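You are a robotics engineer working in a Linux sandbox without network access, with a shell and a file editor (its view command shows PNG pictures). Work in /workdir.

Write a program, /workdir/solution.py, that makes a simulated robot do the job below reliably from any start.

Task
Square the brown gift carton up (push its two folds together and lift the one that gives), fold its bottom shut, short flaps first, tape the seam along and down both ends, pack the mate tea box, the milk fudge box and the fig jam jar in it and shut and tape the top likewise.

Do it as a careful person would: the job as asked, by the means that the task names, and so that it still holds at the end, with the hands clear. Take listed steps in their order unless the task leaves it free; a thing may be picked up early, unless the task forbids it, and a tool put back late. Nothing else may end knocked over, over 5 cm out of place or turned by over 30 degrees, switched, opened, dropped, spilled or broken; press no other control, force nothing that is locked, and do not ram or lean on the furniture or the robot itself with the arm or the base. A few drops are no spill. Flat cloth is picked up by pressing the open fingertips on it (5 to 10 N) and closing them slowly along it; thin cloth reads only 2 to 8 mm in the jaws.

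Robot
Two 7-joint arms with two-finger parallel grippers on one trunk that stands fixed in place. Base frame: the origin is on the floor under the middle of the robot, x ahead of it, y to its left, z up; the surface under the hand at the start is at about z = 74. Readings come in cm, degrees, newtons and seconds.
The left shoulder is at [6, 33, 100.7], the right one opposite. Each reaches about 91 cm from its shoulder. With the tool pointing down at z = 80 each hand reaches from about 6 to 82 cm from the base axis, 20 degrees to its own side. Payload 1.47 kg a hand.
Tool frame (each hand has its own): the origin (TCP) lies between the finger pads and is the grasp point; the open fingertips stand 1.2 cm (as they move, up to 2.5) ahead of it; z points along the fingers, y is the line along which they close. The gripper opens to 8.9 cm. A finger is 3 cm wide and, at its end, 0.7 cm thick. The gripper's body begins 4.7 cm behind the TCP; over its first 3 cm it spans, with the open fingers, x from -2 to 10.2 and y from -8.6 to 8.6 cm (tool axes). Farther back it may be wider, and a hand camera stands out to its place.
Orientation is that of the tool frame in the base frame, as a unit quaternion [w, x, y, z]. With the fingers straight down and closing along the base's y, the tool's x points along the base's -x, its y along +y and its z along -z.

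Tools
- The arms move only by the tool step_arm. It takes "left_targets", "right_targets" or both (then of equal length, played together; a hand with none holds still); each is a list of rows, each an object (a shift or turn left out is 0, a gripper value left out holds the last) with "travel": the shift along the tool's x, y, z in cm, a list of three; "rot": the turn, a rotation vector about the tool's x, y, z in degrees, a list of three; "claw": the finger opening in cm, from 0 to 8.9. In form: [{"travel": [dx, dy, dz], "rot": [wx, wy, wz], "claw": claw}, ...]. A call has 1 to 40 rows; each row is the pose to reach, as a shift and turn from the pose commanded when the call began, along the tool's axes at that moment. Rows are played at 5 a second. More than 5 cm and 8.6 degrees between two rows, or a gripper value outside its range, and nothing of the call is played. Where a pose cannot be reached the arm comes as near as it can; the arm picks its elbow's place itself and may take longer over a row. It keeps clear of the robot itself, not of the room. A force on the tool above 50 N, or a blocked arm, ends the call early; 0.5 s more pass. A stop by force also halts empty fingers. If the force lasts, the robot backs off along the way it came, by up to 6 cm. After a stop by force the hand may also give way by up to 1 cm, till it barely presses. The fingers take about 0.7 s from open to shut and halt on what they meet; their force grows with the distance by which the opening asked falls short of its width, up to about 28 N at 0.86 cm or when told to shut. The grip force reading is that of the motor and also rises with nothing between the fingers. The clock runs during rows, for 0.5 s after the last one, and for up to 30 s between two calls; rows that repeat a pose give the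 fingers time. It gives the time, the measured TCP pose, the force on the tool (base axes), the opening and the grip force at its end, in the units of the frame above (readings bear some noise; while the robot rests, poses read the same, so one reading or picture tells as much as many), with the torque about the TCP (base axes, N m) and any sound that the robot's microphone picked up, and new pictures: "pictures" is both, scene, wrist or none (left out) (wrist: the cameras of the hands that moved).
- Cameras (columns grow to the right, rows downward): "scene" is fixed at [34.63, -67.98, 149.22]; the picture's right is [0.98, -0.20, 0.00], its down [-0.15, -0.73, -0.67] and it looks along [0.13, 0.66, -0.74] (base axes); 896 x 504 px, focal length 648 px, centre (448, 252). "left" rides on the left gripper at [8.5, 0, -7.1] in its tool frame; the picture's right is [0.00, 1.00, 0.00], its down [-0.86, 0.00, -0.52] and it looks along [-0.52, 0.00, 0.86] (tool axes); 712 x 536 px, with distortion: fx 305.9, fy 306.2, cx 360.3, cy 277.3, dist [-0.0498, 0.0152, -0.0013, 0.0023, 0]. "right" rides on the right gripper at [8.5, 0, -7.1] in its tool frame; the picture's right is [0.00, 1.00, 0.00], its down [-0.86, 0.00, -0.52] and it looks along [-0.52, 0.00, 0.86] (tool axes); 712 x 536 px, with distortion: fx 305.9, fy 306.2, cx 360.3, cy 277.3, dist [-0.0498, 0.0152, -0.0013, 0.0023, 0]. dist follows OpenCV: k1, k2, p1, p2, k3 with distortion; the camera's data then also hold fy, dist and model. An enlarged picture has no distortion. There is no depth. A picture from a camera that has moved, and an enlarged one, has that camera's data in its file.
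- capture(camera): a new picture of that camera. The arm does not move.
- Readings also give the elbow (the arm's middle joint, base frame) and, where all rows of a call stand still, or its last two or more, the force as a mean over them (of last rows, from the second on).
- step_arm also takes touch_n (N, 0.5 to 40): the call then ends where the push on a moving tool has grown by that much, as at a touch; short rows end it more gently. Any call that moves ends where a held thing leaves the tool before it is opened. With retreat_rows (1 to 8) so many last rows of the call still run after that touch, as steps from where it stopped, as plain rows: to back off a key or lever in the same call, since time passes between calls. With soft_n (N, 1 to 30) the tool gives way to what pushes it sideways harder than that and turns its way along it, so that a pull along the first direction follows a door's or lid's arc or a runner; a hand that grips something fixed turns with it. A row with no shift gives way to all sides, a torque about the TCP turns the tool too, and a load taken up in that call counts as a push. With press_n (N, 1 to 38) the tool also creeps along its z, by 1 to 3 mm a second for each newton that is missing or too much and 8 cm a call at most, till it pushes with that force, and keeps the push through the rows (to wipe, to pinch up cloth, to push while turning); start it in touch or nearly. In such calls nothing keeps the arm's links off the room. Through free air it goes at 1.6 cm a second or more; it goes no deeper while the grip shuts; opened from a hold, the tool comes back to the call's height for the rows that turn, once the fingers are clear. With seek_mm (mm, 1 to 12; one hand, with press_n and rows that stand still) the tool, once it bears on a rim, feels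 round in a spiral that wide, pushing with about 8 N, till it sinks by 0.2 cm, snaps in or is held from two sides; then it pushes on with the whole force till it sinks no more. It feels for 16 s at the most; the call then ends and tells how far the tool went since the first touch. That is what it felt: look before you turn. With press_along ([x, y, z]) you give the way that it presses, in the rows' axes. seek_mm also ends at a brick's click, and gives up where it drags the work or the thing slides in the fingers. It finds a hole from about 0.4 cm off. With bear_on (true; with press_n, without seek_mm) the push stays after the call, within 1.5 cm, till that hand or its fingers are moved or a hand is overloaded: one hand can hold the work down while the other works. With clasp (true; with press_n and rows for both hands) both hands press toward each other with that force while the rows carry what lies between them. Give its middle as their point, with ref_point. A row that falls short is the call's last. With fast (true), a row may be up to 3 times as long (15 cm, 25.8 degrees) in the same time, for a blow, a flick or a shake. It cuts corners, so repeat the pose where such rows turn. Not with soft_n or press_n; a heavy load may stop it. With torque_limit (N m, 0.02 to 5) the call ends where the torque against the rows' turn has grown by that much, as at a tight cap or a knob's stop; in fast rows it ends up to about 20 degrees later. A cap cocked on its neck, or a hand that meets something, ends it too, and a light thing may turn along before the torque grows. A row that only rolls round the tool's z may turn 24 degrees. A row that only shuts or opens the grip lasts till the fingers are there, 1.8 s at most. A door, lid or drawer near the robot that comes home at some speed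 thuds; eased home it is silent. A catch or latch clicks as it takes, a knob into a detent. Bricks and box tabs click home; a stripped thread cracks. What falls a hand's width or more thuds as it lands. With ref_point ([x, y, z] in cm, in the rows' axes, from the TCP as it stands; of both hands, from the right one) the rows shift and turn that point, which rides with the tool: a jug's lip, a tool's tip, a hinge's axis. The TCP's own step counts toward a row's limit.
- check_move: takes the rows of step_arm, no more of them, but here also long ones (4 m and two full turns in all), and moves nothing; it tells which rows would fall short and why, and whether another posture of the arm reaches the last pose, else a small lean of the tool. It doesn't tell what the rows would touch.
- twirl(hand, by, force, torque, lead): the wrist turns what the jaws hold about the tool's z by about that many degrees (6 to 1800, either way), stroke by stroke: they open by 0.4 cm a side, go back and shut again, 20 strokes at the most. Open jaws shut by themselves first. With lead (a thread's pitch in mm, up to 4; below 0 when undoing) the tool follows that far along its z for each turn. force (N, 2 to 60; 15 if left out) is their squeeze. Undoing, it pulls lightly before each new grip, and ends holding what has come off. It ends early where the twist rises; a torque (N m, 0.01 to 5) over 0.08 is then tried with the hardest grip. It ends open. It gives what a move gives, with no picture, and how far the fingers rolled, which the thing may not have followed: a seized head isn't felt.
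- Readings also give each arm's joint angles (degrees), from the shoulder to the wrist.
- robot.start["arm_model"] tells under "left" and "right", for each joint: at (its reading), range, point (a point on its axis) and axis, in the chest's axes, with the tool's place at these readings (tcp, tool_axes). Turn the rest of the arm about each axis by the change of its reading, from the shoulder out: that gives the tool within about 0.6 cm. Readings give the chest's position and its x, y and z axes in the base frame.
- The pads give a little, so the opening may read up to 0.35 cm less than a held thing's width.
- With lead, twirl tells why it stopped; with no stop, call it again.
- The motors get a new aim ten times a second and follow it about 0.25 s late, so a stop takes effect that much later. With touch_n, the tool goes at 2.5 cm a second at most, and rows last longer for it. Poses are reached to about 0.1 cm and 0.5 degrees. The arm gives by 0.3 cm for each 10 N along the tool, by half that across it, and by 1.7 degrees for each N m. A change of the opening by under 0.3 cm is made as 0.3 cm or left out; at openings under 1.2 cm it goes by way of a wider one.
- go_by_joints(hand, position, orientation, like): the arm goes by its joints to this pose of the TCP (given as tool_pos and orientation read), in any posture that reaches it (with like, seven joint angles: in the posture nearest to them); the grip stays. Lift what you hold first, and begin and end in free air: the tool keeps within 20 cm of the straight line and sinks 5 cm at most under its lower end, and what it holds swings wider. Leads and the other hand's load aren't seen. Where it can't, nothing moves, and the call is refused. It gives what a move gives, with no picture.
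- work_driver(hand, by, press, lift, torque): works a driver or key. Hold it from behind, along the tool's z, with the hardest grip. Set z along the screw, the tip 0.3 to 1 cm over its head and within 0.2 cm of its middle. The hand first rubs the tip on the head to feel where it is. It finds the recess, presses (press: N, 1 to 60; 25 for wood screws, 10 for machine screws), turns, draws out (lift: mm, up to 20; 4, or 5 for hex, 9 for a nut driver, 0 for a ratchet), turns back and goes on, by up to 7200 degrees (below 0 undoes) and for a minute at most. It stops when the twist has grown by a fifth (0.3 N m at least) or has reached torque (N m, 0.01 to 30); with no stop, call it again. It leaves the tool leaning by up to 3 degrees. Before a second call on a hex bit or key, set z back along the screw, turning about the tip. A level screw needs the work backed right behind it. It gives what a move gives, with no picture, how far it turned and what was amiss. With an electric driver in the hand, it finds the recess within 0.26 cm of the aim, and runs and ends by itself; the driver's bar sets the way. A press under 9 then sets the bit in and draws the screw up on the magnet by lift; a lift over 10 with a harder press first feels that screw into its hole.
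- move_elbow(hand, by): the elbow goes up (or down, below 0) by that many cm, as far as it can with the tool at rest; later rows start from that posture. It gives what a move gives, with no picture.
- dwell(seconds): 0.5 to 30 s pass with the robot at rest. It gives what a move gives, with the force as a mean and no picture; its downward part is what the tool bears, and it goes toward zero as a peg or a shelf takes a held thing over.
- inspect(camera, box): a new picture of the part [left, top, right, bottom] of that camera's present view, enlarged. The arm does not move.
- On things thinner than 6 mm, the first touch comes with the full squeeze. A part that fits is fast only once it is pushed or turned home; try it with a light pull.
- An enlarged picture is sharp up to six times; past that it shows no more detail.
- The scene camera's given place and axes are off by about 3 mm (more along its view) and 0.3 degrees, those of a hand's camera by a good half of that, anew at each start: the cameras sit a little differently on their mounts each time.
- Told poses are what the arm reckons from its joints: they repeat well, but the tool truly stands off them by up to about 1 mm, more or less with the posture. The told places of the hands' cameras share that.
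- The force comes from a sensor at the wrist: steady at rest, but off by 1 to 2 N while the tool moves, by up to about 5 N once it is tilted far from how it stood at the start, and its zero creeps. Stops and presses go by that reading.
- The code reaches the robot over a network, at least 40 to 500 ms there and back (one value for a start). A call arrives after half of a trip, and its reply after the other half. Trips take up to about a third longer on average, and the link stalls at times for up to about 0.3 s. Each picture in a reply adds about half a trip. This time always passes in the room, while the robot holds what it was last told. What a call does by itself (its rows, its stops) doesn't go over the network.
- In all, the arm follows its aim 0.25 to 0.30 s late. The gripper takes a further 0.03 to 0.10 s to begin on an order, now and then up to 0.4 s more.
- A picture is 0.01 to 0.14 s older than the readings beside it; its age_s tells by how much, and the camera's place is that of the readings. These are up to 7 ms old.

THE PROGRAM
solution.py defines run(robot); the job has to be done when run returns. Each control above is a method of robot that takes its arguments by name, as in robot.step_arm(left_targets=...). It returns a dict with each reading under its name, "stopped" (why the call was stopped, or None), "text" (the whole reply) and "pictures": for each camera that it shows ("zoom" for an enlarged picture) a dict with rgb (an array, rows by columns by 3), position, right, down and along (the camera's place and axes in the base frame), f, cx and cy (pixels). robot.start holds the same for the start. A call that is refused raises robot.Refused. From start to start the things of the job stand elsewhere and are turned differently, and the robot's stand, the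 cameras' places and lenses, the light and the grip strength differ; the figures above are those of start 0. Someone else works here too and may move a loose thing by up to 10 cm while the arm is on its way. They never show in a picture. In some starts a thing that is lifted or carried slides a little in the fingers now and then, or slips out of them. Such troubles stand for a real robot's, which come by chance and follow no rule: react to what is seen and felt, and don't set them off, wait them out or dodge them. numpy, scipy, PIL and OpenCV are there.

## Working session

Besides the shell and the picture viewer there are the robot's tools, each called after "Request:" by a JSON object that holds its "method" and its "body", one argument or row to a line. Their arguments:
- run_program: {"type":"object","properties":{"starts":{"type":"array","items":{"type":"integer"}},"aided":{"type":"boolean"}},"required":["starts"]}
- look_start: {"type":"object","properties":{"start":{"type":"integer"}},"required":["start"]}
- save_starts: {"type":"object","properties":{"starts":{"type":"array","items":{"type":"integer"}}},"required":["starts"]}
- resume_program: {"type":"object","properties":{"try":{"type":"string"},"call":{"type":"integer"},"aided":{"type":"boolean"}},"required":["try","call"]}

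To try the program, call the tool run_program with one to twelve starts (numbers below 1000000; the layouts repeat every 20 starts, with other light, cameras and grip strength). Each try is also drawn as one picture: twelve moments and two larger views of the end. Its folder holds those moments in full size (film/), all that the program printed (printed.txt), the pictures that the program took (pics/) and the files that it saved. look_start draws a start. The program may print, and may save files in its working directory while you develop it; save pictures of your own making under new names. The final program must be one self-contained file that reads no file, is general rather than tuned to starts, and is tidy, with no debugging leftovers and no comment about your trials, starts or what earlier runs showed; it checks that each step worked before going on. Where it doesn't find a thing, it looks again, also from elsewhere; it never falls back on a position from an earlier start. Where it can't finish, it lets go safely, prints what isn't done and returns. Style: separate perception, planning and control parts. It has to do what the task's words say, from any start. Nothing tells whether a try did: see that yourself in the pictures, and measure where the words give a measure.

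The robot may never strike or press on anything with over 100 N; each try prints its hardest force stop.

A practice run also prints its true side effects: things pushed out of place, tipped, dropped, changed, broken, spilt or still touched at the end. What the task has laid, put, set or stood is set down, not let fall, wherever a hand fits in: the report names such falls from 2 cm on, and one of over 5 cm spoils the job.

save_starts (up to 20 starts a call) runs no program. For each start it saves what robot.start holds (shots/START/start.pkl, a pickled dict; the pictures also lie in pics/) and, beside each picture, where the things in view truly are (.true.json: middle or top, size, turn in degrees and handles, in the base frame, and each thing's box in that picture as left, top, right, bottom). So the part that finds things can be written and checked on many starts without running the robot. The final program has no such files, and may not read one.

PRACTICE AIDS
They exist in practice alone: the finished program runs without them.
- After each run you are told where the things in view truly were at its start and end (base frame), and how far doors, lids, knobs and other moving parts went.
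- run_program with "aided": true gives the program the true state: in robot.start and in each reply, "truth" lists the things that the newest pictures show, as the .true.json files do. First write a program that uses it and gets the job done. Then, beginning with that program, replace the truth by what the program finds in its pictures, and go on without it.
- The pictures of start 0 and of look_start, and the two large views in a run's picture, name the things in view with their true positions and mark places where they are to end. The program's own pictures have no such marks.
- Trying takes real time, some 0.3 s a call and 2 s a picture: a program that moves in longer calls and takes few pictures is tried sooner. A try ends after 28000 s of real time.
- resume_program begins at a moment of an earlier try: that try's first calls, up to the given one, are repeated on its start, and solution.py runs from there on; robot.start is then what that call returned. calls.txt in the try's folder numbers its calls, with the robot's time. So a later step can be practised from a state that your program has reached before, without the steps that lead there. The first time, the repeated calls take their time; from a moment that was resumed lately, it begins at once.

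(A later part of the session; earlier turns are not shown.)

View /workdir/runs/049_start84/film.png

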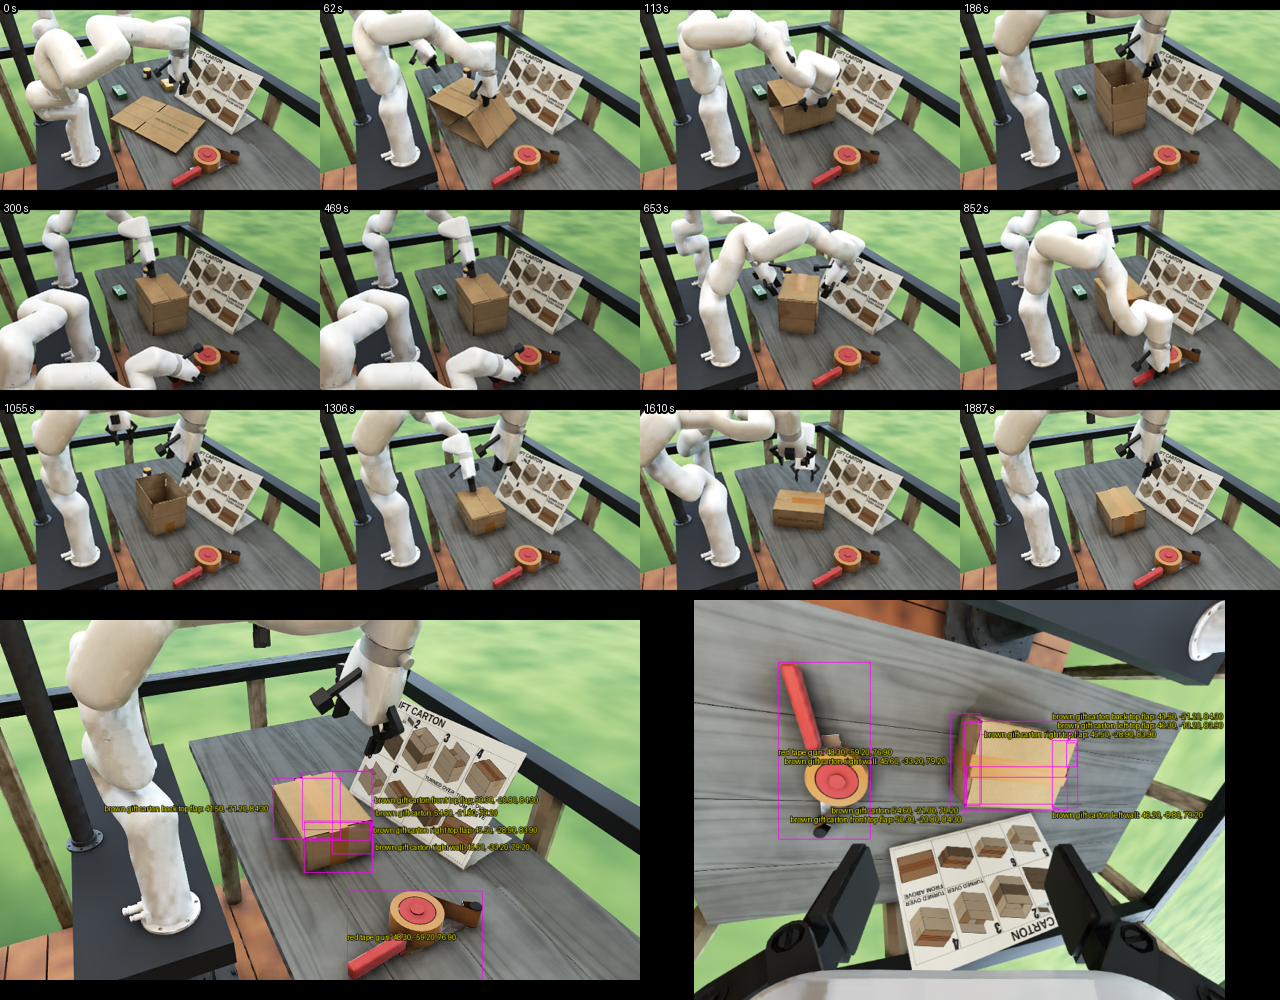

